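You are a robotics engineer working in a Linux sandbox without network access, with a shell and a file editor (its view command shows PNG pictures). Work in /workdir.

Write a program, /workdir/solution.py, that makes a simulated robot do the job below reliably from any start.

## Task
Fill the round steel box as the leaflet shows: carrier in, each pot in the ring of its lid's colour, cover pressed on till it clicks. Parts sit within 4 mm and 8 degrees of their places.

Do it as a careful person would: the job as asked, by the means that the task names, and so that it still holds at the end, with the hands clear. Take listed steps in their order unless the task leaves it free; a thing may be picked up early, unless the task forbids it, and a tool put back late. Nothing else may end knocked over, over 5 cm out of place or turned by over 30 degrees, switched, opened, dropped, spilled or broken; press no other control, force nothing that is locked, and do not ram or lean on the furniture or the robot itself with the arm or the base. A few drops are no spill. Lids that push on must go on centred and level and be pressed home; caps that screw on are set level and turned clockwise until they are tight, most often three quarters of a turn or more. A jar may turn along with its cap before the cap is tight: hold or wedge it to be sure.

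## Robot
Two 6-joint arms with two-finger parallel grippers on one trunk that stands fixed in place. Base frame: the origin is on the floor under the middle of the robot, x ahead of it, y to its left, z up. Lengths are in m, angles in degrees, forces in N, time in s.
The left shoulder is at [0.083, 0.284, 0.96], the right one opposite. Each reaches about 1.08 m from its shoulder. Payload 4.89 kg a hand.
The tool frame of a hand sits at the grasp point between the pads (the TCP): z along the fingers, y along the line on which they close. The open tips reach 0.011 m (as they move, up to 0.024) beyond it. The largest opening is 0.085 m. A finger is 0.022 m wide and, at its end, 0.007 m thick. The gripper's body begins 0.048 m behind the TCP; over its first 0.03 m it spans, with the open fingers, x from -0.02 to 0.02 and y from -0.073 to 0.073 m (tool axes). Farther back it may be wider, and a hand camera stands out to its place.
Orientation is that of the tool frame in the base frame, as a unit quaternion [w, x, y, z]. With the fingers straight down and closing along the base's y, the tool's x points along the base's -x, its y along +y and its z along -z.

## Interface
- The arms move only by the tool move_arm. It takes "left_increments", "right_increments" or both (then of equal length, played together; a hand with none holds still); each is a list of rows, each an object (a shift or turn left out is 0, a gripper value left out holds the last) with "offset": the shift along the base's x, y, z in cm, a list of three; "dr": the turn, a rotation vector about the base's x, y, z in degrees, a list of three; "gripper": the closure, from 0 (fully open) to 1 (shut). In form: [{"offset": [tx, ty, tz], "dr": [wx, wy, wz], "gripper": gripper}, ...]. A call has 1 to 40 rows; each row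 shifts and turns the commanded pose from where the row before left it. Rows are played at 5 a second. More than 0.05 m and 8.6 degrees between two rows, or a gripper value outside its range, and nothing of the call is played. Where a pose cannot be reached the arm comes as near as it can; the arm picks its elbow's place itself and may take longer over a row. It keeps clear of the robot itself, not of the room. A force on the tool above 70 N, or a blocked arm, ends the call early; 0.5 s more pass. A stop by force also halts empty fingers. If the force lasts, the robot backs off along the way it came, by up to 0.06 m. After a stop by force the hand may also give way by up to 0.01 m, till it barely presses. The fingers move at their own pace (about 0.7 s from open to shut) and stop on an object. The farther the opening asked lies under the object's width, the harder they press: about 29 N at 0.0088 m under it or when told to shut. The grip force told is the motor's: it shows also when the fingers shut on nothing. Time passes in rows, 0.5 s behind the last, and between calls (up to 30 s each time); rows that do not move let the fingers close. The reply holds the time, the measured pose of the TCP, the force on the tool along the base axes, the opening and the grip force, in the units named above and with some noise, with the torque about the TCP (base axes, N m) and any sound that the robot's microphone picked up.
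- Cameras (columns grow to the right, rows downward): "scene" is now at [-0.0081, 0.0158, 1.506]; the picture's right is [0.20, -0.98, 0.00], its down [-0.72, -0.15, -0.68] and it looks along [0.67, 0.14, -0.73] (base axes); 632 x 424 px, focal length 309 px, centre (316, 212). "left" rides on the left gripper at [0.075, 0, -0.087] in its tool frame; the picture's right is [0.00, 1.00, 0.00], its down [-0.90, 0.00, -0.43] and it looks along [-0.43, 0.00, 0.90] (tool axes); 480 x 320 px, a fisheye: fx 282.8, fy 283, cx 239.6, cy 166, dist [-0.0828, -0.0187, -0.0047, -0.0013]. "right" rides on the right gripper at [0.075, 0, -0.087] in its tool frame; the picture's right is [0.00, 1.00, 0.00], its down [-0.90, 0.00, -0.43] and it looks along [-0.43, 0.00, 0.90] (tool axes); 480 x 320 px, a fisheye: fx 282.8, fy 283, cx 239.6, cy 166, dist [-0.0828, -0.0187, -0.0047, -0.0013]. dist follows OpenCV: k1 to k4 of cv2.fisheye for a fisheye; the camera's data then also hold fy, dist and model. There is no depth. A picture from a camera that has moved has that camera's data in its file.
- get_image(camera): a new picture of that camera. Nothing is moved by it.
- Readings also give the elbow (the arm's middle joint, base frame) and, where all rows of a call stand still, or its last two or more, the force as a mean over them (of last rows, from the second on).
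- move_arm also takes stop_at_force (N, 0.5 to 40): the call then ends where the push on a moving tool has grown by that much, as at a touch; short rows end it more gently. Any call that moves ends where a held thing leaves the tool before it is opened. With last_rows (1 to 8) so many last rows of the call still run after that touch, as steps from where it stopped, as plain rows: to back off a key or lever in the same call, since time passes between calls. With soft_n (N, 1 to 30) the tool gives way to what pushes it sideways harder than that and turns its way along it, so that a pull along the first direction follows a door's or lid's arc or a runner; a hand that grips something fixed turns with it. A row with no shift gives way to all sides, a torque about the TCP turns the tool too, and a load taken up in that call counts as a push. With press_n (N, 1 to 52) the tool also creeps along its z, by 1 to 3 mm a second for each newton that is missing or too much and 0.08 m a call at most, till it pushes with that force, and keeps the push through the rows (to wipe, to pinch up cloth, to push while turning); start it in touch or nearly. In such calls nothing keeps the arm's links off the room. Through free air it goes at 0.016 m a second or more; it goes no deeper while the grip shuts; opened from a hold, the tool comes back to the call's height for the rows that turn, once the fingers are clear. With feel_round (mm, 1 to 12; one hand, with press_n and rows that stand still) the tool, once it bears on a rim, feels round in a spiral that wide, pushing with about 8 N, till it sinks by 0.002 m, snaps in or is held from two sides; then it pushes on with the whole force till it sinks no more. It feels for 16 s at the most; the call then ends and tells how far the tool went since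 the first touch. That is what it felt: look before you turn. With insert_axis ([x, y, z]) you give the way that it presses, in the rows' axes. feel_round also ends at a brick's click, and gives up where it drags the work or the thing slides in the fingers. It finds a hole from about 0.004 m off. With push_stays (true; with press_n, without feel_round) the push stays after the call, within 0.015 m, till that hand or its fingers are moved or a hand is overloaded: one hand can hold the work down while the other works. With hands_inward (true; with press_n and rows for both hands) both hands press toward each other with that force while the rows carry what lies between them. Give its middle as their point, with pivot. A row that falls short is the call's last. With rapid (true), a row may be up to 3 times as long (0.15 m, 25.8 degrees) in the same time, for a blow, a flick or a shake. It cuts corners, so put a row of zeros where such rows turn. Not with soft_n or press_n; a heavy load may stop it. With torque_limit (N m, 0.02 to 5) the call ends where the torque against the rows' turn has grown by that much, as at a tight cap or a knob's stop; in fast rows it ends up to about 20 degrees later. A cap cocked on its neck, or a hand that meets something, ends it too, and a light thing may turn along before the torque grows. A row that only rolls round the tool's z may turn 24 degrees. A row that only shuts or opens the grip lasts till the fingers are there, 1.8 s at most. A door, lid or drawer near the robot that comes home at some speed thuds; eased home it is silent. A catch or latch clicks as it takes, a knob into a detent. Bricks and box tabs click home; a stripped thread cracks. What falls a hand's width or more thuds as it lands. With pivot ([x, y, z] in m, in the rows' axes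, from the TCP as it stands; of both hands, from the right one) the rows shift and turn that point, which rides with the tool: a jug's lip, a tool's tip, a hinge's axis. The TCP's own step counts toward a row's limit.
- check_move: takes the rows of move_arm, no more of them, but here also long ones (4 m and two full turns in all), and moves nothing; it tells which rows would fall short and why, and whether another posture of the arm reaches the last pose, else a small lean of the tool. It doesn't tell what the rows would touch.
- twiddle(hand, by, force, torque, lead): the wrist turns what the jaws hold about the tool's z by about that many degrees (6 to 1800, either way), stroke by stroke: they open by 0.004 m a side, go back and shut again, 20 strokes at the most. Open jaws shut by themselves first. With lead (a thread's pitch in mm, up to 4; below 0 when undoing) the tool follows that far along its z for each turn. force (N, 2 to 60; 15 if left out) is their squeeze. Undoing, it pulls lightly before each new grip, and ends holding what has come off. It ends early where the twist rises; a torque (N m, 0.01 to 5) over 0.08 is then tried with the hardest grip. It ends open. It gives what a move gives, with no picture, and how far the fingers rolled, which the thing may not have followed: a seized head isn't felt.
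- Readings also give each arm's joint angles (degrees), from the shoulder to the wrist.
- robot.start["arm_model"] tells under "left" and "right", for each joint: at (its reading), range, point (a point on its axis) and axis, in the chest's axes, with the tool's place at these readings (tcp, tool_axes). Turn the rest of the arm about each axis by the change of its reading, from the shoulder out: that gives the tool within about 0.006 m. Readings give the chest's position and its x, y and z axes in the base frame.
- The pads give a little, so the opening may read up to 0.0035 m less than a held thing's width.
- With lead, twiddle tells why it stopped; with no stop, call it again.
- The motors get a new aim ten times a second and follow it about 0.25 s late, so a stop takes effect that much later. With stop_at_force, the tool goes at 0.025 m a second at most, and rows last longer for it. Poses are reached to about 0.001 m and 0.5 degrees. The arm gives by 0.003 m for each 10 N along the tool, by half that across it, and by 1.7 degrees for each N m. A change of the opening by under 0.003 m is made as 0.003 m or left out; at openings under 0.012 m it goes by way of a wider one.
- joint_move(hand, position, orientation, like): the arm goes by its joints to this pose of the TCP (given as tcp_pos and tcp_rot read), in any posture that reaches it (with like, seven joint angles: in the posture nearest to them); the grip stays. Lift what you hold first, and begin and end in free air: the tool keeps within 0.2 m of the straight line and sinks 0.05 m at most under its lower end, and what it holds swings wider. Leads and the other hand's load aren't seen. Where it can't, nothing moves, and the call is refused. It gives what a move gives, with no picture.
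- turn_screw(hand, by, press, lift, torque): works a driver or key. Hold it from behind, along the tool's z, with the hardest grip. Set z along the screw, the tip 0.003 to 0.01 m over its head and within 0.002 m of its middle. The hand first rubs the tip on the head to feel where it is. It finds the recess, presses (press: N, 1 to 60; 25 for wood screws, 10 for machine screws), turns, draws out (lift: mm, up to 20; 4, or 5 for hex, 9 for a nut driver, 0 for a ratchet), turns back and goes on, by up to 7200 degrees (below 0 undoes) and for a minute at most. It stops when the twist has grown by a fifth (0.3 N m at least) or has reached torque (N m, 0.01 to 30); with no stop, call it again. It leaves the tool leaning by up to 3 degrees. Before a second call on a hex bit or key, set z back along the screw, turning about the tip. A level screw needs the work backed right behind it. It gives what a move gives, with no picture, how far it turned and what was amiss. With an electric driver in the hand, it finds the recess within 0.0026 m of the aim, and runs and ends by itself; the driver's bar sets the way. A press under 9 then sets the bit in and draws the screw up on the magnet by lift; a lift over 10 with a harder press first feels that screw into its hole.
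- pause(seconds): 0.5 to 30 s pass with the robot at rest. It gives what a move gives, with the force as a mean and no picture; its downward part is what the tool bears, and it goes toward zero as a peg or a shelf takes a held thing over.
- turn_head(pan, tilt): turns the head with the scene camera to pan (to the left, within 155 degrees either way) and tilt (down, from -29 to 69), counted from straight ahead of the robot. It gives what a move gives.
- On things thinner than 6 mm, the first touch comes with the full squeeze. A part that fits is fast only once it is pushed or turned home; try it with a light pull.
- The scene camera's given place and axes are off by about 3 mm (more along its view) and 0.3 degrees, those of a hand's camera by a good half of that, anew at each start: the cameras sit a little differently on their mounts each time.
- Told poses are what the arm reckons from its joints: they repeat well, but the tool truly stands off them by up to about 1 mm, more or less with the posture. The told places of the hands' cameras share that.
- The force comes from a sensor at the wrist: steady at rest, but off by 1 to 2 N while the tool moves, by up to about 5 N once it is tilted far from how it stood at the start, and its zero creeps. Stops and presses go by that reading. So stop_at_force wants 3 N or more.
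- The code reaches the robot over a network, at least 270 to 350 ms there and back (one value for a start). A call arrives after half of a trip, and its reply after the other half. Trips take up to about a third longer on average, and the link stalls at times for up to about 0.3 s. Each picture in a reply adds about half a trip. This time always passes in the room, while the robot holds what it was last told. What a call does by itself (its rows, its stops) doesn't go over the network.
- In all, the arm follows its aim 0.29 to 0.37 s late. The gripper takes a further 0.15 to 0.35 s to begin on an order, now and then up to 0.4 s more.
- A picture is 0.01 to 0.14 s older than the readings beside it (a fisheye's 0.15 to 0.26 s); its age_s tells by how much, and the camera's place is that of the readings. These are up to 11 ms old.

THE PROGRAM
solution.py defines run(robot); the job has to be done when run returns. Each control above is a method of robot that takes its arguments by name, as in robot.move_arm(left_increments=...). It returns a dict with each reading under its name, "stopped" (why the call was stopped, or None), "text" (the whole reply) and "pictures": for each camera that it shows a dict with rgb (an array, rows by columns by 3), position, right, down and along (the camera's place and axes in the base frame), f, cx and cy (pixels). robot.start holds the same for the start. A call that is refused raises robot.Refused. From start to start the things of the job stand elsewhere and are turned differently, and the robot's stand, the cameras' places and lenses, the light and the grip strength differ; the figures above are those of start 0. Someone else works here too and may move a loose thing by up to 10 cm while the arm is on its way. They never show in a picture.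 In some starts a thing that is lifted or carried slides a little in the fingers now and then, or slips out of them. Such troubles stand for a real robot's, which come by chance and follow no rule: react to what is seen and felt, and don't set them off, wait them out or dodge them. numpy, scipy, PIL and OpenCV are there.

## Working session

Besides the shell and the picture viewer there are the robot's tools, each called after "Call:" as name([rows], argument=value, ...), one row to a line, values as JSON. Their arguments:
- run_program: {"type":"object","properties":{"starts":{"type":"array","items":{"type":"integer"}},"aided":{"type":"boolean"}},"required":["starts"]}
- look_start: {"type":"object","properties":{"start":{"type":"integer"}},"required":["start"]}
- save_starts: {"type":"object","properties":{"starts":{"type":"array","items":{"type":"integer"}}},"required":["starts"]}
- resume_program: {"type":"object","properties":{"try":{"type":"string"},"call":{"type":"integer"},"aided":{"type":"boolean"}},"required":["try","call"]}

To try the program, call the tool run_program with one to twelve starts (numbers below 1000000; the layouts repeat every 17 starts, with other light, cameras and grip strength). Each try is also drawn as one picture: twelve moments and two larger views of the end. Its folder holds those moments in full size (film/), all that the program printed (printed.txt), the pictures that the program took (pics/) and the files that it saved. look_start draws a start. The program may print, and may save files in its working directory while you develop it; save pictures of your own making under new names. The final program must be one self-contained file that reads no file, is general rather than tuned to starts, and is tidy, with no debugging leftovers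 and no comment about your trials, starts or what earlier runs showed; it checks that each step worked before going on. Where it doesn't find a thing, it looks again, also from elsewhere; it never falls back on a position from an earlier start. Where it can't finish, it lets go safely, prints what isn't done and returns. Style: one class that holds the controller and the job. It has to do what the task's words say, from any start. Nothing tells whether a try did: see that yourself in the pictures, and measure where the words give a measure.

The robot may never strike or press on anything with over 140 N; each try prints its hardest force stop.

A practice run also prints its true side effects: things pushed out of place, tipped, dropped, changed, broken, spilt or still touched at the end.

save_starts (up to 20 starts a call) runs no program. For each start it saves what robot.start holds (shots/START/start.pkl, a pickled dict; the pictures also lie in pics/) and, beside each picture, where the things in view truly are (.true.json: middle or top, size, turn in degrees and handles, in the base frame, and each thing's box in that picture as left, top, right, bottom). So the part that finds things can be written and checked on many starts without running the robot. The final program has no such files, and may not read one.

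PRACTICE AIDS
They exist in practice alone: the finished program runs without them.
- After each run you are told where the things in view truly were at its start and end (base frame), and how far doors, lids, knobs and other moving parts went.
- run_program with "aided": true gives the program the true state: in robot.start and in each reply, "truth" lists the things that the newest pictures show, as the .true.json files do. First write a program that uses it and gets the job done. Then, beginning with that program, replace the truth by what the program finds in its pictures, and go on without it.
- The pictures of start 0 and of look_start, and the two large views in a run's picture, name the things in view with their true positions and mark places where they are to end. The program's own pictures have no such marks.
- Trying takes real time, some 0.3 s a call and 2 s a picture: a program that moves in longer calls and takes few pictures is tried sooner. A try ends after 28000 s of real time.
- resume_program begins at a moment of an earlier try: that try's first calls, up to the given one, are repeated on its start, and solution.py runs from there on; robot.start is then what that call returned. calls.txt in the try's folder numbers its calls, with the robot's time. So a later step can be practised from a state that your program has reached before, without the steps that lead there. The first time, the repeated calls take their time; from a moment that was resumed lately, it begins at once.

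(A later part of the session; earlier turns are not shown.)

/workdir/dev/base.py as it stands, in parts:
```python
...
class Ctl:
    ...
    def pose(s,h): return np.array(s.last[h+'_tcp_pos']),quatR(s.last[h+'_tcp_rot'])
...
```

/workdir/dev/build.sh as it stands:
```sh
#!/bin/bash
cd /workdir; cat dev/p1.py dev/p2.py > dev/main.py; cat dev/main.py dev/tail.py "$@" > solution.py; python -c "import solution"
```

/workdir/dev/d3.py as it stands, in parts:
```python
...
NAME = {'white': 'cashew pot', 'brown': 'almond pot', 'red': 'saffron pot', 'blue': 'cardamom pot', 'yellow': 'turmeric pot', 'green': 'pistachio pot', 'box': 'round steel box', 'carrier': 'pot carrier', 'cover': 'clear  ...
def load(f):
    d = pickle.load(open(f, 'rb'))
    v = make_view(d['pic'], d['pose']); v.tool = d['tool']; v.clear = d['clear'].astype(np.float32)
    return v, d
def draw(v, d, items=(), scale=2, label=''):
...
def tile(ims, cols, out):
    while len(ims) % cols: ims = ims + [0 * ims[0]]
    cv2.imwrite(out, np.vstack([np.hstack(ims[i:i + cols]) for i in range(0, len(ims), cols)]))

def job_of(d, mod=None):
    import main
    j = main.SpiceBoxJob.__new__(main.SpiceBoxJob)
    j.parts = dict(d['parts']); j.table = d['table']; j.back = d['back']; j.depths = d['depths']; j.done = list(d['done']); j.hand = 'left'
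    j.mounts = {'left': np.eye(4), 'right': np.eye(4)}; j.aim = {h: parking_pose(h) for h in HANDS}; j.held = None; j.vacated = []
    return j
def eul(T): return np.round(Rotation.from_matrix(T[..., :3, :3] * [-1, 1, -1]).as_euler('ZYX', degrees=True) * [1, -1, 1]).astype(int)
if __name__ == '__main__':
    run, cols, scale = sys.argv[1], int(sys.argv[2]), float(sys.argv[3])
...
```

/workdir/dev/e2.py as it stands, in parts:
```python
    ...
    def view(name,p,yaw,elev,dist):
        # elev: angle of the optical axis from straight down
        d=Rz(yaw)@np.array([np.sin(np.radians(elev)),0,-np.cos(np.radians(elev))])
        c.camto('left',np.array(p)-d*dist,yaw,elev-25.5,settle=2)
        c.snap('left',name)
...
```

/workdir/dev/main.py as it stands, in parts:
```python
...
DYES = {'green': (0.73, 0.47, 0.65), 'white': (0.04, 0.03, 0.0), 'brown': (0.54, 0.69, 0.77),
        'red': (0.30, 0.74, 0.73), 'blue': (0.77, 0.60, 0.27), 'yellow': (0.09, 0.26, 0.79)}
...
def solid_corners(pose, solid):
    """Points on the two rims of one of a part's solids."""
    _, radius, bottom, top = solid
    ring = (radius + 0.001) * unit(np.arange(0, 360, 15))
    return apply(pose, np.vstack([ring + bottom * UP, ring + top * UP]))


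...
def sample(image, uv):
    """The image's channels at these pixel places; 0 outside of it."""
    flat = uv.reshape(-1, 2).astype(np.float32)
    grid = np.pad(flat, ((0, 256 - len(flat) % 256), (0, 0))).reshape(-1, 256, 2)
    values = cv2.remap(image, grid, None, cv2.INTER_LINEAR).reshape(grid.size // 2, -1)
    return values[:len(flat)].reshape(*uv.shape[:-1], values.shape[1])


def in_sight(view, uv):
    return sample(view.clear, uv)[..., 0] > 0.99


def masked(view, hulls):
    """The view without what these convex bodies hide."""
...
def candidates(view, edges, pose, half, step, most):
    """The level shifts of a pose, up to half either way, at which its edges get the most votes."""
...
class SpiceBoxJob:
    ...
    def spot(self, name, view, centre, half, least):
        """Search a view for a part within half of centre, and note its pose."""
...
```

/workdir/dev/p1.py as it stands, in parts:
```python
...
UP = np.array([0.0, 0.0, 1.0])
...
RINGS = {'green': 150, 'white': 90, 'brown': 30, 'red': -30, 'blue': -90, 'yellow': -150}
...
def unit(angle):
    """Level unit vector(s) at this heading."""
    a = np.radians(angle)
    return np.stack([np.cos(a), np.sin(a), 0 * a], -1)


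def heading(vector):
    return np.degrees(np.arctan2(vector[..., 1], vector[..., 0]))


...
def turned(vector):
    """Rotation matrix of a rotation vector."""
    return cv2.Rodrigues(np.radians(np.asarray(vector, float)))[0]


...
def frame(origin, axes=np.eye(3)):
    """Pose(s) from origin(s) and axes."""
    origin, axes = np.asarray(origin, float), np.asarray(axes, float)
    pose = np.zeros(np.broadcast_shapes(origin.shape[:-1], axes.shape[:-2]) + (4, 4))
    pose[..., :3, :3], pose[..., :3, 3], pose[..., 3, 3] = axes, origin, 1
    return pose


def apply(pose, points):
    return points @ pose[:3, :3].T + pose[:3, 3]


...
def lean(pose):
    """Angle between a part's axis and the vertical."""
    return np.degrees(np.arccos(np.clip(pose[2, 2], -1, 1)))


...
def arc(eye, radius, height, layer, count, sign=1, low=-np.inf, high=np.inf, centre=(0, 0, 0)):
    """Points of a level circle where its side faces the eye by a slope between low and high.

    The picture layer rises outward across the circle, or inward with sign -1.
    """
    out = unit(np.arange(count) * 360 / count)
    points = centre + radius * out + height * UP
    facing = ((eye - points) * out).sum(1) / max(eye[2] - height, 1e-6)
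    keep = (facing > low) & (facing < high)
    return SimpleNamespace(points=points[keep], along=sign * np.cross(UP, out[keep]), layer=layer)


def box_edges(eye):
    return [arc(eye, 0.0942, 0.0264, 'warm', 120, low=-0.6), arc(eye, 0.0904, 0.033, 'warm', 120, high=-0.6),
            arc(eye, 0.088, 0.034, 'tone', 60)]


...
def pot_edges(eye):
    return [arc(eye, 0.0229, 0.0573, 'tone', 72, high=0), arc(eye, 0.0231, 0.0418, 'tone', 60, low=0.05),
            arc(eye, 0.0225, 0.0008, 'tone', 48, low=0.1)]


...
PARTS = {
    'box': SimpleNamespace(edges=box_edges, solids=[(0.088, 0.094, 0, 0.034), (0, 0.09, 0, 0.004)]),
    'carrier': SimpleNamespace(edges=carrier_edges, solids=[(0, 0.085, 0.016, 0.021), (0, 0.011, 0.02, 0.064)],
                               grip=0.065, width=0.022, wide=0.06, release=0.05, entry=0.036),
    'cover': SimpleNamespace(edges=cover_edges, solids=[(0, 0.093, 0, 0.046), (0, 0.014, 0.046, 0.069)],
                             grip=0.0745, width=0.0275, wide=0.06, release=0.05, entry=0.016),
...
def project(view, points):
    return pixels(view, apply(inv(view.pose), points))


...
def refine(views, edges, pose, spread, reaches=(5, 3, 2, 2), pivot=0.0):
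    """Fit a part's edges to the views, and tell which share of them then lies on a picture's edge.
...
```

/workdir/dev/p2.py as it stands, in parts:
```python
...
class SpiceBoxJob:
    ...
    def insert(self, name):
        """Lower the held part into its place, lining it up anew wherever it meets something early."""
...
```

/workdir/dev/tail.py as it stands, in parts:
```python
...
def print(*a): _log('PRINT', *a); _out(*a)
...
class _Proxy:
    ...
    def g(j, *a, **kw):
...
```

```bash
cd /workdir; python - <<'EOF'
s=open('dev/p1.py').read()
s=s.replace("""    facing = ((eye - points) * out).sum(1) / max(eye[2] - height, 1e-6)
""","""    facing = ((eye - points) * out).sum(1) / (eye[2] - height + 1e-9)
""")
s=s.replace("""def box_edges(eye):""","""def flanks(eye, radius, bottom, top):
    \"\"\"Points of the two straight outlines of a cylinder; the more end-on it is seen, the fewer.\"\"\"
    off_axis = max(norm(eye[:2]), radius)
    count = int(700 * (top - bottom) * np.clip(2 * off_axis / norm(eye - top * UP) - 1, 0, 1))
    out = unit(heading(eye) + np.array([-1, 1]) * np.degrees(np.arccos(radius / off_axis)))
    points = (radius * out + np.linspace(bottom, top, count)[:, None, None] * UP).reshape(-1, 3)
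    return SimpleNamespace(points=points, along=np.tile(UP, (len(points), 1)), layer='tone')


def box_edges(eye):""")
s=s.replace("""    return [arc(eye, 0.0229, 0.0573, 'tone', 72, high=0), arc(eye, 0.0231, 0.0418, 'tone', 60, low=0.05),
            arc(eye, 0.0225, 0.0008, 'tone', 48, low=0.1)]""","""    over_lid = np.append(eye[:2], max(eye[2], 0.05))
    return [arc(eye, 0.0229, 0.0573, 'tone', 72, high=0), arc(over_lid, 0.0231, 0.0418, 'tone', 60, low=0.05),
            arc(eye, 0.0225, 0.0008, 'tone', 48, low=0.1), flanks(eye, 0.0232, 0.043, 0.056),
            flanks(eye, 0.0225, 0.003, 0.039)]""")
open('dev/p1.py','w').write(s)
EOF
cat > dev/cases.py <<'EOF'
from d3 import *
import re
def cases(pattern='01[23]_*'):
    for run in sorted(glob.glob(f'/workdir/runs/{pattern}')):
        L=open(run+'/log.txt').read().split('\n')
        for i,l in enumerate(L):
            if 'LANDED' in l:
                name=l.split()[1]
                first=[int(x.split()[-1]) for x in L[:i] if x.strip().startswith('look')][-1]
                ns=[first]
                for x in L[i+1:]:
                    if x.strip().startswith('look'): ns.append(int(x.split()[-1]))
                    elif x.strip().startswith('>'): break
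                vs=[load(f'{run}/v{n:03d}.pkl') for n in ns]
                yield os.path.basename(run), name, vs, vs[-1][1]['truth'][NAME[name]]
def lean_axes(tilt, head): return turned(tilt*unit(head+90))
EOF
cat > /tmp/t.py <<'EOF'
import sys; sys.path.insert(0,'/workdir/dev')
from cases import *
ims=[]; T={}
for run,name,vs,t in cases():
    H={'carrier':.032,'cover':.0345}.get(name,.029)
    views=[v for v,_ in vs[1:]]; best=[]
    for head in range(0,360,15 if t['tilt'] else 360):
        R=lean_axes(t['tilt'],head)@turned([0,0,t['yaw'] if name=='carrier' else 0]); p=frame(np.array(t['centre'])-H*R[:,2],R)
        f=refine(views,PARTS[name].edges,p,[.002,.002,.002,4,4,3*(name=='carrier')],(4,3,2,2),pivot=H); best.append(f)
    best.sort(key=lambda f:-f.share); f=best[0]
    other=[g.share for g in best if g.pose[:3,2]@f.pose[:3,2]<.9]
    T[run,name]=f.pose
    print(run,name,t['tilt'],round(lean(f.pose),1),round(f.share,2),f.count,np.round(other[:1],2),np.round((apply(f.pose,H*UP)-t['centre'])*1000,1),[round(float(refine([v],PARTS[name].edges,f.pose,[.001]*3,(2,2)).share),2) for v,_ in vs])
    if name in RINGS and t['tilt']:
        v,d=vs[1]; im=draw(v,d,[(pot_edges,f.pose,(255,0,255))],3); c=(project(v,np.array(t['centre']))*3).astype(int)
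        ims.append(im[c[1]-150:c[1]+150,c[0]-150:c[0]+150])
tile(ims,4,'m0.png'); pickle.dump(T,open('dev/landed.pkl','wb'))
EOF
python /tmp/t.py
```

```text
012_start17 white 0 0.4 0.93 297 [] [0.4 0.7 0.6] [0.84, 0.92, 0.93, 0.91, 1.0]
012_start17 brown 0 0.6 0.93 299 [] [-0.2  0.3  0. ] [0.97, 0.97, 0.85, 0.94, 0.96]
012_start18 white 89 89.3 0.76 598 [0.5] [ 0.3 -0.5  0.9] [0.87, 0.85, 0.8, 0.69, 0.85]
012_start20 green 89 87.4 0.5 599 [0.41] [-0.2  0.3 -0.7] [0.62, 0.49, 0.49, 0.62, 0.43]
012_start21 green 0 0.7 0.97 298 [] [-0.2 -0.9  0.5] [0.99, 0.99, 0.95, 0.97, 0.99]
012_start22 green 89 89.8 0.76 594 [0.57] [-0.9 -1.6  1.1] [0.81, 0.75, 0.69, 0.85, 0.88]
012_start23 green 0 0.4 0.98 294 [] [-0.5 -0.  -0.3] [0.97, 1.0, 0.91, 0.97, 1.0]
012_start23 brown 89 87.7 0.68 611 [0.52] [-1.4  0.6 -0.8] [0.69, 0.7, 0.7, 0.64, 0.7]
012_start24 white 89 88.7 0.48 601 [0.39] [-0.1  0.7 -0.3] [0.84, 0.54, 0.44, 0.45, 0.54]
012_start25 green 89 87.5 0.72 601 [0.51] [ 0.3  0.5 -0.5] [0.75, 0.67, 0.72, 0.79, 0.71]
012_start26 green 89 89.8 0.7 602 [0.5] [-0.7 -0.5 -0.6] [0.74, 0.68, 0.6, 0.8, 0.75]
012_start27 green 67 65.9 0.69 585 [0.41] [-0.2  0.8 -0.9] [0.81, 0.67, 0.6, 0.75, 0.77]
013_start19 cover 21 21.7 0.71 983 [0.17] [ 0.6 -0.6  0.2] [0.75, 0.68, 0.79, 0.67, 0.75]
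013_start28 carrier 7 7.3 0.96 1152 [] [-0.2  0.2  1.2] [0.99, 0.97, 0.99, 0.92, 0.94]
013_start29 carrier 9 8.6 0.94 1152 [] [ 0.4 -0.5  0.3] [0.98, 0.97, 0.98, 0.89, 0.93]
013_start30 carrier 7 7.4 0.96 1152 [] [-0.4  0.7  0.4] [0.99, 0.97, 0.99, 0.93, 0.95]
013_start32 cover 13 13.6 0.69 992 [0.13] [-0.1 -0.2  0.6] [0.7, 0.66, 0.78, 0.61, 0.68]
013_start33 cover 21 21.4 0.78 1011 [0.14] [ 0.4 -1.7  0.5] [0.82, 0.82, 0.83, 0.77, 0.79]
013_start34 cover 13 13.7 0.72 1051 [0.18] [ 0.7 -0.2  1. ] [0.71, 0.72, 0.77, 0.74, 0.74]
013_start35 carrier 0 0.2 0.97 1152 [] [0.9 0.7 0.6] [0.96, 0.98, 0.99, 0.98, 0.97]
013_start36 carrier 8 8.2 0.94 1152 [] [-0.6  0.9 -0.4] [0.98, 0.95, 0.99, 0.9, 0.93]
```

View /workdir/m0.png

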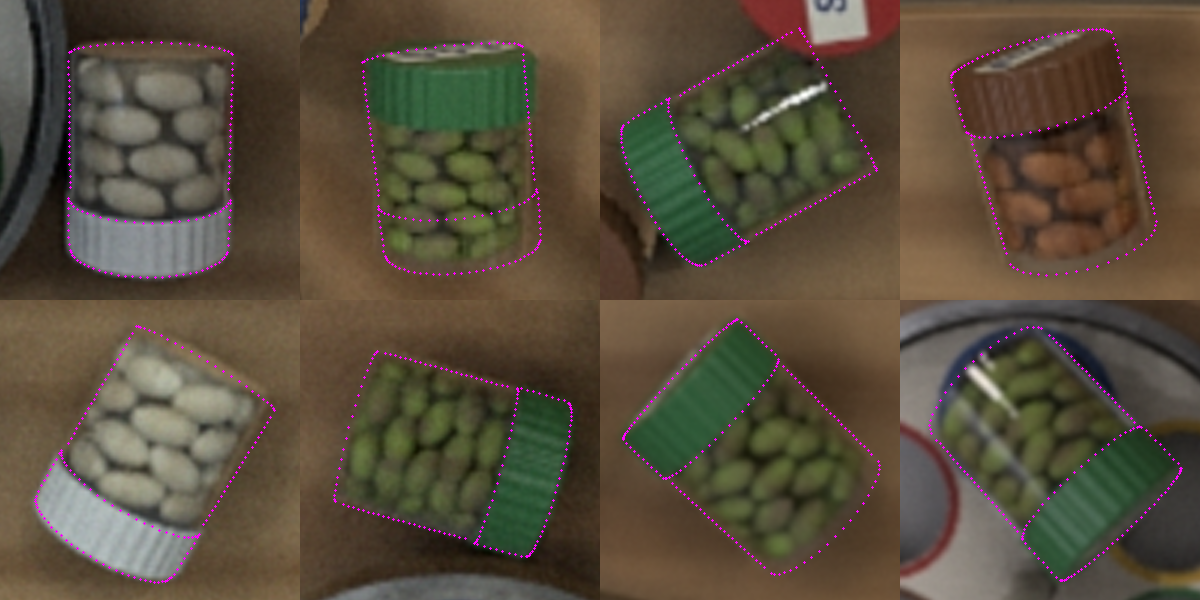

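```bash
cd /workdir; cat > /tmp/t.py <<'EOF'
import sys; sys.path.insert(0,'/workdir/dev')
from cases import *
for run,name,vs,t in cases('012*'):
    if t['tilt']: print(run,name,[(*np.round(np.array(d['truth'][NAME[name]]['centre'][:2])*1000).astype(int).tolist(),int(d['truth'][NAME[name]]['yaw'])) for v,d in vs])
EOF
python /tmp/t.py; awk '/FAKE/{f=1} f' runs/012_start24/log.txt | cut -c1-125 | head -24
```

```text
012_start18 white [(616, 264, -44), (616, 264, -44), (616, 264, -44), (616, 264, -44), (616, 264, -44)]
012_start20 green [(828, -58, -5), (828, -58, -5), (828, -58, -5), (828, -58, -5), (828, -58, -5)]
012_start22 green [(794, -50, -107), (794, -50, -107), (794, -50, -107), (794, -50, -107), (794, -50, -107)]
012_start23 brown [(562, -116, -30), (562, -116, -30), (562, -116, -30), (562, -116, -30), (562, -116, -30)]
012_start24 white [(589, 146, -82), (589, 146, -82), (589, 146, -82), (589, 146, -82), (589, 146, -82)]
012_start25 green [(696, 107, -160), (696, 107, -160), (696, 107, -160), (696, 107, -160), (696, 107, -160)]
012_start26 green [(685, -184, 1), (685, -184, 1), (685, -184, 1), (685, -184, 1), (685, -184, 1)]
012_start27 green [(833, 105, -39), (833, 105, -39), (833, 105, -39), (833, 105, -39), (833, 105, -39)]
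FAKE DROP white 2 12
   134.6 l 15  [0.8734, 0.1707, 0.8833] F [0.2, 0.7, 0.1] w 0.0632   
   136.6 l 1  [0.8734, 0.1706, 0.8832] F [0.2, 0.5, 0.2] w 0.0   
   138.8 l 1  [0.8734, 0.1706, 0.8832] F [0.2, 0.6, 0.0] w 0.0853   
   140.8 l 5  [0.8548, 0.1518, 0.9509] F [-0.4, -0.2, -0.6] w 0.0853   
   look 25
LANDED white {'name': 'cashew pot', 'centre': [0.589, 0.146, 0.763], 'size': [0.047, 0.047, 0.058], 'yaw': -82.0, 'tilt': 89,
   144.2 l 9  [0.5849, 0.142, 0.895] F [0.4, -0.5, -0.7] w 0.0853   
   look 26
   148.6 l 14  [0.5927, 0.1423, 0.8953] F [0.0, -0.5, 0.1] w 0.0853   
   look 27
   155.4 l 26  [0.586, 0.1492, 0.8946] F [-0.6, 0.5, 0.0] w 0.0853   
   look 28
   159.7 l 14  [0.5601, 0.1168, 0.8898] F [1.5, -1.3, 0.9] w 0.0853   
   look 29
```

```bash
cd /workdir; cat > /tmp/t.py <<'EOF'
import sys; sys.path.insert(0,'/workdir/dev')
from d3 import *
from collections import defaultdict
rng=np.random.default_rng(0)
fs=sorted(glob.glob('runs/01[0-3]*/v*.pkl')); rng.shuffle(fs)
S=defaultdict(list)
def chroma(c): l=np.log(c+.03); return np.stack([l[...,0]-l[...,1],l[...,2]-l[...,1],l.mean(-1)],-1)
for f in fs[:260]:
    v,d=load(f)
    if d['held'] or int(f[-7:-4])<6: continue
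    for name in RINGS:
        t=d['truth'].get(NAME[name])
        if not t or t['tilt'] or name not in d['parts'] or t['centre'][2]>.77: continue
        p=d['parts'][name]
        if norm(p[:2,3]-t['centre'][:2])>.002: continue
        eye=apply(inv(p),v.pose[:3,3])
        if norm(eye[:2])<.6*eye[2] or norm(eye)>.3: continue
        for key,h in ((name,.05),(name+'-jar',.02)):
            a=arc(eye,.023,h,'',72,low=.3); uv=project(v,apply(p,a.points))
            if len(uv)<8 or not in_sight(v,uv).all(): continue
            S[key].append(np.median(chroma(sample(v.rgb,uv)),0))
        uv=project(v,apply(p,.05*unit(np.arange(0,360,30)))); uv=uv[in_sight(v,uv)]
        if len(uv)>6: S['wood'].append(np.median(chroma(sample(v.rgb,uv)),0))
for k in sorted(S):
    a=np.array(S[k]); print(k.ljust(11),len(a),np.median(a,0),a.std(0), chroma(1.2*(1-np.array(DYES[k])))[:2] if k in DYES else '')
EOF
python /tmp/t.py
```

```text
blue        3 [-0.354  0.444 -1.07 ] [0.049 0.045 0.171] [-0.511  0.575]
blue-jar    7 [ 0.042 -0.457 -0.65 ] [0.025 0.023 0.14 ] 
brown       4 [ 0.423 -0.568 -1.368] [0.057 0.06  0.199] [ 0.37  -0.273]
brown-jar   7 [ 0.278 -0.373 -0.69 ] [0.299 0.13  0.312] 
green       1 [-0.476 -0.639 -1.404] [0. 0. 0.] [-0.632 -0.392]
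green-jar   1 [ 0.107 -0.497 -1.132] [0. 0. 0.] 
red         5 [ 1.064 -0.253 -1.304] [0.066 0.036 0.11 ] [0.934 0.034]
red-jar     6 [ 0.501 -0.332 -0.974] [0.077 0.044 0.075] 
wood        46 [ 0.216 -0.324 -0.356] [0.053 0.081 0.173] 
yellow      7 [ 0.269 -1.546 -0.877] [0.028 0.092 0.106] [ 0.201 -1.18 ]
yellow-jar  9 [ 0.337 -0.896 -0.847] [0.025 0.139 0.084] 
```

```bash
cd /workdir; cat > dev/tum.py <<'EOF'
from cases import *
import time
def lid_likeness(view, name):
    """For each pixel, how much it looks like this lid."""
    off = np.log(view.rgb + 0.03) - np.log(1.1 * np.subtract(1, DYES[name]) + 0.03).astype(np.float32)
    shade = off.mean(2, keepdims=True)
    return 1 / (1 + (((off - shade) ** 2).sum(2) + 0.08 * shade[..., 0] ** 2) / 0.02)

def lid_spots(view, name, points, most):
    """Those of the points, a level grid, behind which a patch of this lid's colour shows best."""
    like = ndimage.grey_opening(cv2.GaussianBlur(lid_likeness(view, name), (0, 0), 1) * view.clear, 7)
    score = cv2.GaussianBlur(sample(like, project(view, points))[..., 0], (0, 0), 3)
    peaks = (score == ndimage.maximum_filter(score, 11)) & (score > 0.05)
    o=np.argsort(-score[peaks])[:most]
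    return points[peaks][o], score[peaks][o], like

if __name__=='__main__':
    T=pickle.load(open('dev/landed.pkl','rb')); ims=[]
    for run,name,vs,t in cases('012*'):
        out=[]
        for k,(v,d) in enumerate(vs[:3]):
            hulls=[solid_corners(p,PARTS[o].solids[0]) for o,p in d['parts'].items() if o in RINGS and o!=name]
            m=masked(v,hulls)
            back=unit(d['back']); side=unit(d['back']+90); c=d['parts']['box'][:3,3]@side
            a,b=np.meshgrid(np.arange(d['depths'][0]-.01,d['depths'][1],.003),np.arange(c-.6,c+.4,.003))
            lid=apply(T[run,name],.05*UP)
            pts=a[...,None]*back+b[...,None]*side+lid[2]*UP
            sp,sc,like=lid_spots(m,name,pts,4)
            out.append([(round(float(s),2),int(norm(p-lid)*1000)) for p,s in zip(sp,sc)])
            if k==0: ims.append(np.vstack([draw(v,d,[],.7,run[-2:]+name),cv2.resize(np.dstack([(like*255).astype(np.uint8)]*3),None,fx=.7,fy=.7)]))
        print(run[-2:],name,*out[:2])
    tile([ims[i] for i in (1,2,7,8,11,5,0,3)],4,'m0.png')
EOF
python dev/tum.py
```

```text
17 white [(0.63, 143), (0.6, 5), (0.56, 525), (0.53, 190)] [(0.59, 138), (0.59, 5), (0.55, 532), (0.44, 163)]
17 brown [(0.43, 207), (0.4, 15), (0.4, 13), (0.39, 227)] [(0.44, 13), (0.41, 16), (0.4, 203), (0.39, 221)]
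18 white [(0.95, 164), (0.89, 138), (0.88, 98), (0.86, 99)] [(0.95, 104), (0.89, 293), (0.87, 136), (0.87, 298)]
20 green [(0.23, 45), (0.09, 296), (0.08, 244), (0.08, 548)] [(0.4, 36), (0.08, 538), (0.07, 322), (0.06, 96)]
21 green [(0.39, 13), (0.32, 17), (0.09, 326), (0.09, 369)] [(0.44, 13), (0.35, 16), (0.09, 285), (0.09, 67)]
22 green [(0.12, 18), (0.1, 306), (0.1, 326), (0.1, 615)] [(0.38, 10), (0.08, 601), (0.08, 589), (0.07, 185)]
23 green [(0.31, 14), (0.3, 16), (0.09, 195), (0.09, 445)] [(0.41, 11), (0.35, 16), (0.09, 165), (0.08, 181)]
23 brown [(0.55, 331), (0.54, 286), (0.53, 31), (0.52, 304)] [(0.56, 187), (0.48, 176), (0.48, 31), (0.46, 294)]
24 white [(0.85, 342), (0.83, 297), (0.82, 306), (0.78, 260)] [(0.61, 199), (0.6, 7), (0.55, 191), (0.55, 149)]
25 green [(0.39, 9), (0.09, 165), (0.09, 400), (0.09, 72)] [(0.41, 9), (0.09, 336), (0.09, 159), (0.09, 151)]
26 green [(0.28, 5), (0.09, 515), (0.09, 226), (0.09, 313)] [(0.39, 8), (0.08, 567), (0.08, 646), (0.08, 206)]
27 green [(0.28, 7), (0.08, 386), (0.08, 64), (0.08, 82)] [(0.3, 8), (0.08, 51), (0.08, 300), (0.08, 402)]
```

```bash
cd /workdir; cat > dev/tum.py <<'EOF'
from cases import *
import time
def lid_likeness(rgb, name):
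    """How much each colour looks like this lid in light or shade, from 0 to 1."""
    off = np.log(rgb + 0.03) - np.log(np.subtract(1.03, DYES[name]), dtype=np.float32)
    shade = off.mean(-1)
    return 1 / (1 + (((off - shade[..., None]) ** 2).sum(-1) + 0.08 * shade ** 2) / 0.03)

def lid_spots(view, name, points, most):
    clear = cv2.erode(view.clear, np.ones((7, 7)))
    like = ndimage.grey_opening(cv2.GaussianBlur(lid_likeness(view.rgb, name), (0, 0), 1), 7)
    busy = np.clip(norm(np.dstack(view.slopes['tone']), axis=-1) / 0.1, 0, 1) ** 2
    score = np.prod([cv2.GaussianBlur(layer * clear, (0, 0), 9) for layer in (like, busy)], 0)
    sc = sample(score, project(view, points))[..., 0]
    spots=[]
    for _ in range(most):
        i=sc.argmax(); spots.append((points[i],sc[i])); sc=sc*(norm(points-points[i],axis=1)>0.035)
    return spots, score

if __name__=='__main__':
    T=pickle.load(open('dev/landed.pkl','rb')); ims=[]
    for run,name,vs,t in cases('012*'):
        out=[]
        for k,(v,d) in enumerate(vs[:3]):
            lid=apply(T[run,name],.05*UP); box=d['parts']['box'][:3,3]
            inbox=norm((lid-box)[:2])<.095
            hulls=[solid_corners(p,PARTS[o].solids[0]) for o,p in d['parts'].items() if (o in RINGS or not inbox) and o!=name]
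            m=masked(v,hulls)
            back=unit(d['back']); side=unit(d['back']+90); c=box@side
            a,b=np.meshgrid(np.arange(d['depths'][0]+.01,d['depths'][1]-.01,.003),np.arange(c-.6,c+.4,.003))
            pts=(a[...,None]*back+b[...,None]*side+lid[2]*UP).reshape(-1,3)
            pts=pts[(norm((pts-box)[:,:2],axis=1)<.095)==inbox]
            sp,like=lid_spots(m,name,pts,3)
            out.append([(round(float(s),2),int(norm(p-lid)*1000)) for p,s in sp])
            if k==0: ims.append(np.vstack([draw(v,d,[],.7,run[-2:]+name),cv2.resize(np.dstack([(like/like.max()*255).astype(np.uint8)]*3),None,fx=.7,fy=.7)]))
        print(run[-2:],name,*out[:2])
    tile([ims[i] for i in (1,2,7,8,11,5,0,3)],4,'m0.png')
EOF
python dev/tum.py
```

```text
17 white [(0.23, 3), (0.08, 350), (0.07, 328)] [(0.24, 7), (0.08, 27), (0.08, 342)]
17 brown [(0.19, 9), (0.13, 26), (0.12, 86)] [(0.2, 11), (0.16, 23), (0.13, 86)]
18 white [(0.38, 11), (0.31, 112), (0.27, 127)] [(0.35, 12), (0.33, 107), (0.25, 117)]
20 green [(0.14, 39), (0.07, 11), (0.02, 28)] [(0.18, 42), (0.06, 10), (0.05, 47)]
21 green [(0.2, 12), (0.15, 24), (0.07, 42)] [(0.21, 14), (0.15, 24), (0.07, 30)]
22 green [(0.06, 24), (0.04, 19), (0.04, 298)] [(0.18, 12), (0.06, 23), (0.04, 41)]
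23 green [(0.17, 10), (0.03, 29), (0.03, 28)] [(0.2, 7), (0.03, 30), (0.02, 168)]
23 brown [(0.33, 30), (0.14, 16), (0.08, 373)] [(0.31, 22), (0.15, 49), (0.13, 18)]
24 white [(0.27, 304), (0.24, 319), (0.22, 378)] [(0.31, 9), (0.18, 44), (0.11, 225)]
25 green [(0.19, 0), (0.06, 36), (0.03, 304)] [(0.2, 0), (0.06, 36), (0.02, 285)]
26 green [(0.14, 3), (0.06, 38), (0.02, 193)] [(0.16, 10), (0.04, 45), (0.02, 28)]
27 green [(0.16, 11), (0.07, 50), (0.06, 25)] [(0.18, 11), (0.07, 46), (0.07, 24)]
```

```bash
cd /workdir; cat > dev/tum2.py <<'EOF'
from tum import *
def wall_likeness(views, name, pose):
    vals=[]
    for view in views:
        eye=apply(inv(pose), view.pose[:3,3]); eye[2]=0.15
        pts=np.vstack([arc(eye,0.023,h,None,36,low=0.02).points for h in (0.045,0.05,0.055)])
        uv=project(view,apply(pose,pts)); vals.append(lid_likeness(sample(view.rgb,uv[in_sight(view,uv)]),name))
    v=np.concatenate(vals); return v.mean() if len(v) else 0
def tumbles(point, table, options, up):
    return [frame(np.append(point[:2], table+h) - up*R[:,2], R) for tilt,heights,step in options for head in np.arange(0,360,step) for h in heights for R in [turned(tilt*unit(head))]]
def search(views,name,guesses,half,step,most):
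    edges=PARTS[name].edges
    found=[c for g in guesses for c in candidates(views[-1],edges,g,half,step,2)]
    if name in RINGS: found=[(s*np.sqrt(wall_likeness(views[-1:],name,p)),p) for s,p in found]
    found=[p for _,p in sorted(found,key=lambda c:-c[0])[:most]]
    fits=[refine(views,edges,p,[.005,.005,.005,8,8,5*(name=='carrier')],(9,7,5,3,2,2),pivot=.03) for p in found]
    for f in fits: f.like=wall_likeness(views,name,f.pose) if name in RINGS else 1
    return sorted(fits,key=lambda f:-f.share*np.sqrt(f.like)*min(f.count,200))
if __name__=='__main__':
    T=pickle.load(open('dev/landed.pkl','rb')); rng=np.random.default_rng(0)
    for run,name,vs,t in cases(sys.argv[1]):
        d=vs[1][1]; box=d['parts']['box'][:3,3]; true=T[run,name]; t0=time.time()
        hulls=[solid_corners(p,PARTS[o].solids[0]) for o,p in d['parts'].items() if o in RINGS and o!=name and name in RINGS]
        views=[masked(v,hulls) for v,_ in (vs[2],vs[1])]
        if name in RINGS:
            pt=apply(true,.05*UP)+.015*unit(rng.uniform(0,360)); inbox=norm((pt-box)[:2])<.1
            if not t['tilt'] and not inbox: continue
            opts=[(0,(.075,.112),360),(30,(.06,),30),(60,(.05,),20),(90,(.048,.085),15)] if inbox else [(90,(.023,),10)]
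            fits=search(views,name,tumbles(pt,d['table'],opts,.05),.036,.002,10)
        else:
            pt=true[:3,3]+.05*unit(rng.uniform(0,360))
            opts=[(0,(0,.02,.06),360),(10,(.015,.035),45),(20,(.03,),30)]
            g=tumbles(pt,d['table'],opts,0)
            if name=='carrier': g=[p@frame([0,0,0],turned([0,0,a])) for p in g for a in (0,20,40)]
            fits=search(views,name,g,.09,.003,6)
        H={'carrier':.032,'cover':.0345}.get(name,.029)
        print(run[-2:],name,t['tilt'],f'{time.time()-t0:.1f}s',[(round(float(f.share),2),round(float(f.like),2),round(float(lean(f.pose))),round(float(norm(apply(f.pose,H*UP)-t['centre'])*1000),1)) for f in fits[:1]+[g for g in fits if norm(g.pose-fits[0].pose)>.15][:2]], sum(norm(g.pose[:3,2:]-fits[0].pose[:3,2:])<.03 for g in fits))
EOF
python dev/tum2.py '012*' & python dev/tum2.py '013*' > /tmp/o2; wait; cat /tmp/o2
```

```text
17 brown 0 1.7s [(0.93, 0.5, 1, 0.4), (0.57, 0.58, 36, 12.7), (0.52, 0.56, 37, 12.5)] 1
18 white 89 1.0s [(0.51, 0.75, 89, 0.8), (0.47, 0.8, 90, 1.7), (0.41, 0.81, 91, 41.3)] 1
20 green 89 1.0s [(0.52, 0.38, 79, 13.0), (0.44, 0.48, 92, 8.3), (0.46, 0.43, 81, 14.4)] 1
21 green 0 1.7s [(0.98, 0.36, 0, 1.1), (0.57, 0.56, 39, 13.3), (0.53, 0.51, 37, 12.6)] 1
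22 green 89 1.0s [(0.58, 0.57, 79, 5.4), (0.52, 0.59, 94, 4.2), (0.56, 0.6, 92, 41.4)] 1
23 brown 89 1.0s [(0.65, 0.54, 89, 1.8), (0.45, 0.46, 85, 12.1), (0.37, 0.57, 94, 3.4)] 1
24 white 89 1.0s [(0.69, 0.77, 89, 1.1), (0.49, 0.77, 90, 40.3), (0.39, 0.64, 90, 4.0)] 1
25 green 89 1.1s [(0.69, 0.56, 86, 1.5), (0.44, 0.5, 89, 2.1), (0.4, 0.52, 89, 9.0)] 1
26 green 89 1.0s [(0.58, 0.58, 89, 7.2), (0.42, 0.54, 92, 42.1), (0.37, 0.51, 91, 10.4)] 1
27 green 67 1.7s [(0.69, 0.51, 70, 6.0), (0.51, 0.47, 78, 5.9), (0.44, 0.31, 28, 27.1)] 1
19 cover 21 1.1s [(0.72, 1.0, 22, 1.0), (0.33, 1.0, 5, 34.3), (0.28, 1.0, 15, 15.7)] 2
28 carrier 7 2.1s [(0.86, 1.0, 7, 1.2)] 6
29 carrier 9 2.1s [(0.86, 1.0, 9, 0.8), (0.27, 1.0, 7, 125.0)] 5
30 carrier 7 2.2s [(0.86, 1.0, 7, 0.9)] 4
32 cover 13 1.1s [(0.73, 1.0, 14, 0.5), (0.23, 1.0, 19, 21.0)] 3
33 cover 21 1.1s [(0.83, 1.0, 21, 2.0), (0.41, 1.0, 13, 8.4), (0.26, 1.0, 11, 21.1)] 1
34 cover 13 1.1s [(0.75, 1.0, 14, 1.1), (0.28, 1.0, 8, 22.5)] 4
35 carrier 0 2.1s [(0.86, 1.0, 0, 1.3)] 6
36 carrier 8 2.0s [(0.85, 1.0, 8, 1.2)] 6
```

```bash
cd /workdir; python - <<'EOF'
s=open('dev/tum2.py').read()
s=s.replace("def search(views,name,guesses,half,step,most):","def search(views,name,guesses,half,step,most,spread=[.005,.005,.005,8,8,0]):")
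s=s.replace("""    fits=[refine(views,edges,p,[.005,.005,.005,8,8,5*(name=='carrier')],(9,7,5,3,2,2),pivot=.03) for p in found]
""","""    if name=='carrier': spread=spread[:5]+[5]
    fits=[refine(views,edges,p,spread,(5,3,2,2) if name in RINGS else (9,7,5,3,2,2),pivot=.04) for p in found]
    if name in RINGS:
        rng=np.random.default_rng(0)
        key=lambda f:-f.share*np.sqrt(wall_likeness(views,name,f.pose))
        fits=sorted(fits,key=key)[:3]
        for i in range(3):
            for _ in range(25):
                q=rng.normal(size=6)*spread*.6; about=apply(fits[i].pose,.04*UP)
                f=refine(views,edges,frame(about+q[:3],turned(q[3:]))@frame(-about)@fits[i].pose,spread,(3,2,2),pivot=.04)
                if f.share>fits[i].share: fits[i]=f
""")
s=s.replace("opts,.05),.036,.002,10)","opts,.05),.036,.002,10,[.005,.005,.005,8,8,8] if inbox else [.005,.005,0,0,0,8])").replace("[(90,(.023,),10)]","[(89,(.0237,),10)]")
open('dev/tum2.py','w').write(s)
EOF
python dev/tum2.py '012*'
```

```text
17 brown 0 2.6s [(0.93, 0.5, 1, 0.4), (0.6, 0.55, 36, 12.0), (0.46, 0.46, 57, 25.8)] 1
18 white 89 1.7s [(0.82, 0.81, 89, 0.9), (0.81, 0.81, 89, 0.9), (0.8, 0.81, 89, 0.9)] 3
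20 green 89 1.7s [(0.71, 0.55, 89, 0.6), (0.48, 0.38, 89, 6.8), (0.49, 0.27, 89, 10.8)] 2
21 green 0 2.5s [(0.98, 0.36, 0, 1.1), (0.52, 0.41, 38, 18.4), (0.51, 0.64, 16, 11.7)] 1
22 green 89 1.6s [(0.8, 0.59, 89, 1.8), (0.74, 0.59, 89, 1.7), (0.7, 0.61, 89, 40.6)] 2
23 brown 89 1.8s [(0.72, 0.54, 89, 1.0), (0.72, 0.54, 89, 1.0), (0.71, 0.54, 89, 1.5)] 3
24 white 89 1.8s [(0.73, 0.77, 89, 1.4), (0.7, 0.77, 89, 1.4), (0.55, 0.77, 89, 40.3)] 2
25 green 89 1.8s [(0.76, 0.58, 89, 1.1), (0.76, 0.58, 89, 1.1), (0.49, 0.53, 89, 2.1)] 2
26 green 89 1.8s [(0.67, 0.54, 89, 1.0), (0.67, 0.54, 89, 0.9), (0.48, 0.54, 89, 41.7)] 2
27 green 67 2.5s [(0.74, 0.51, 65, 5.2), (0.54, 0.45, 80, 7.3), (0.45, 0.31, 32, 29.3)] 1
```

```bash
cd /workdir; dev/build.sh; cat > /tmp/t.py <<'EOF'
import sys; sys.path.insert(0,'/workdir/dev')
from cases import *
import main
log=[]; r0=main.refine
def rf(*a,**k):
    f=r0(*a,**k); log.append(f); return f
main.refine=rf
for run,name,vs,t in cases():
    out=[]
    for v,d in vs[:3]:
        j=job_of(d); log.clear()
        ok=j.spot(name,v,np.array(t['centre']),.08,.55)
        sh=max([f.share for f in log if not ok or norm(f.pose[:2,3]-j.parts[name][:2,3])<.003],default=0)
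        out.append((ok,round(float(sh),2)))
    print(run[-2:],name,t['tilt'],t['centre'][2],out)
EOF
python /tmp/t.py
```

```text
17 white 0 0.769 [(True, 0.82), (True, 0.89), (True, 0.93)]
17 brown 0 0.794 [(False, 0.69), (False, 0.69), (False, 0.66)]
18 white 89 0.763 [(False, 0.74), (False, 0.67), (False, 0.53)]
20 green 89 0.763 [(False, 0.92), (False, 0.97), (False, 1.0)]
21 green 0 0.794 [(True, 0.52), (False, 0.66), (False, 0.76)]
22 green 89 0.763 [(False, 0.94), (False, 1.0), (False, 0.89)]
23 green 0 0.769 [(True, 0.97), (True, 0.97), (True, 0.9)]
23 brown 89 0.763 [(False, 0.44), (False, 0.39), (False, 0.37)]
24 white 89 0.763 [(False, 0.53), (False, 0.48), (False, 0.45)]
25 green 89 0.763 [(False, 0.94), (False, 0.98), (False, 0.83)]
26 green 89 0.763 [(False, 0.79), (False, 0.81), (False, 0.95)]
27 green 67 0.783 [(False, 0.66), (False, 0.58), (False, 0.57)]
19 cover 21 0.806 [(False, 0.27), (False, 0.29), (False, 0.28)]
28 carrier 7 0.782 [(True, 0.55), (False, 0.42), (False, 0.48)]
29 carrier 9 0.783 [(False, 0.49), (False, 0.4), (False, 0.45)]
30 carrier 7 0.781 [(True, 0.55), (False, 0.5), (False, 0.43)]
32 cover 13 0.795 [(False, 0.26), (False, 0.27), (False, 0.26)]
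33 cover 21 0.806 [(False, 0.26), (False, 0.25), (False, 0.31)]
34 cover 13 0.795 [(False, 0.31), (False, 0.28), (False, 0.3)]
35 carrier 0 0.789 [(False, 0.27), (False, 0.25), (False, 0.22)]
36 carrier 8 0.783 [(False, 0.52), (False, 0.48), (False, 0.42)]
```

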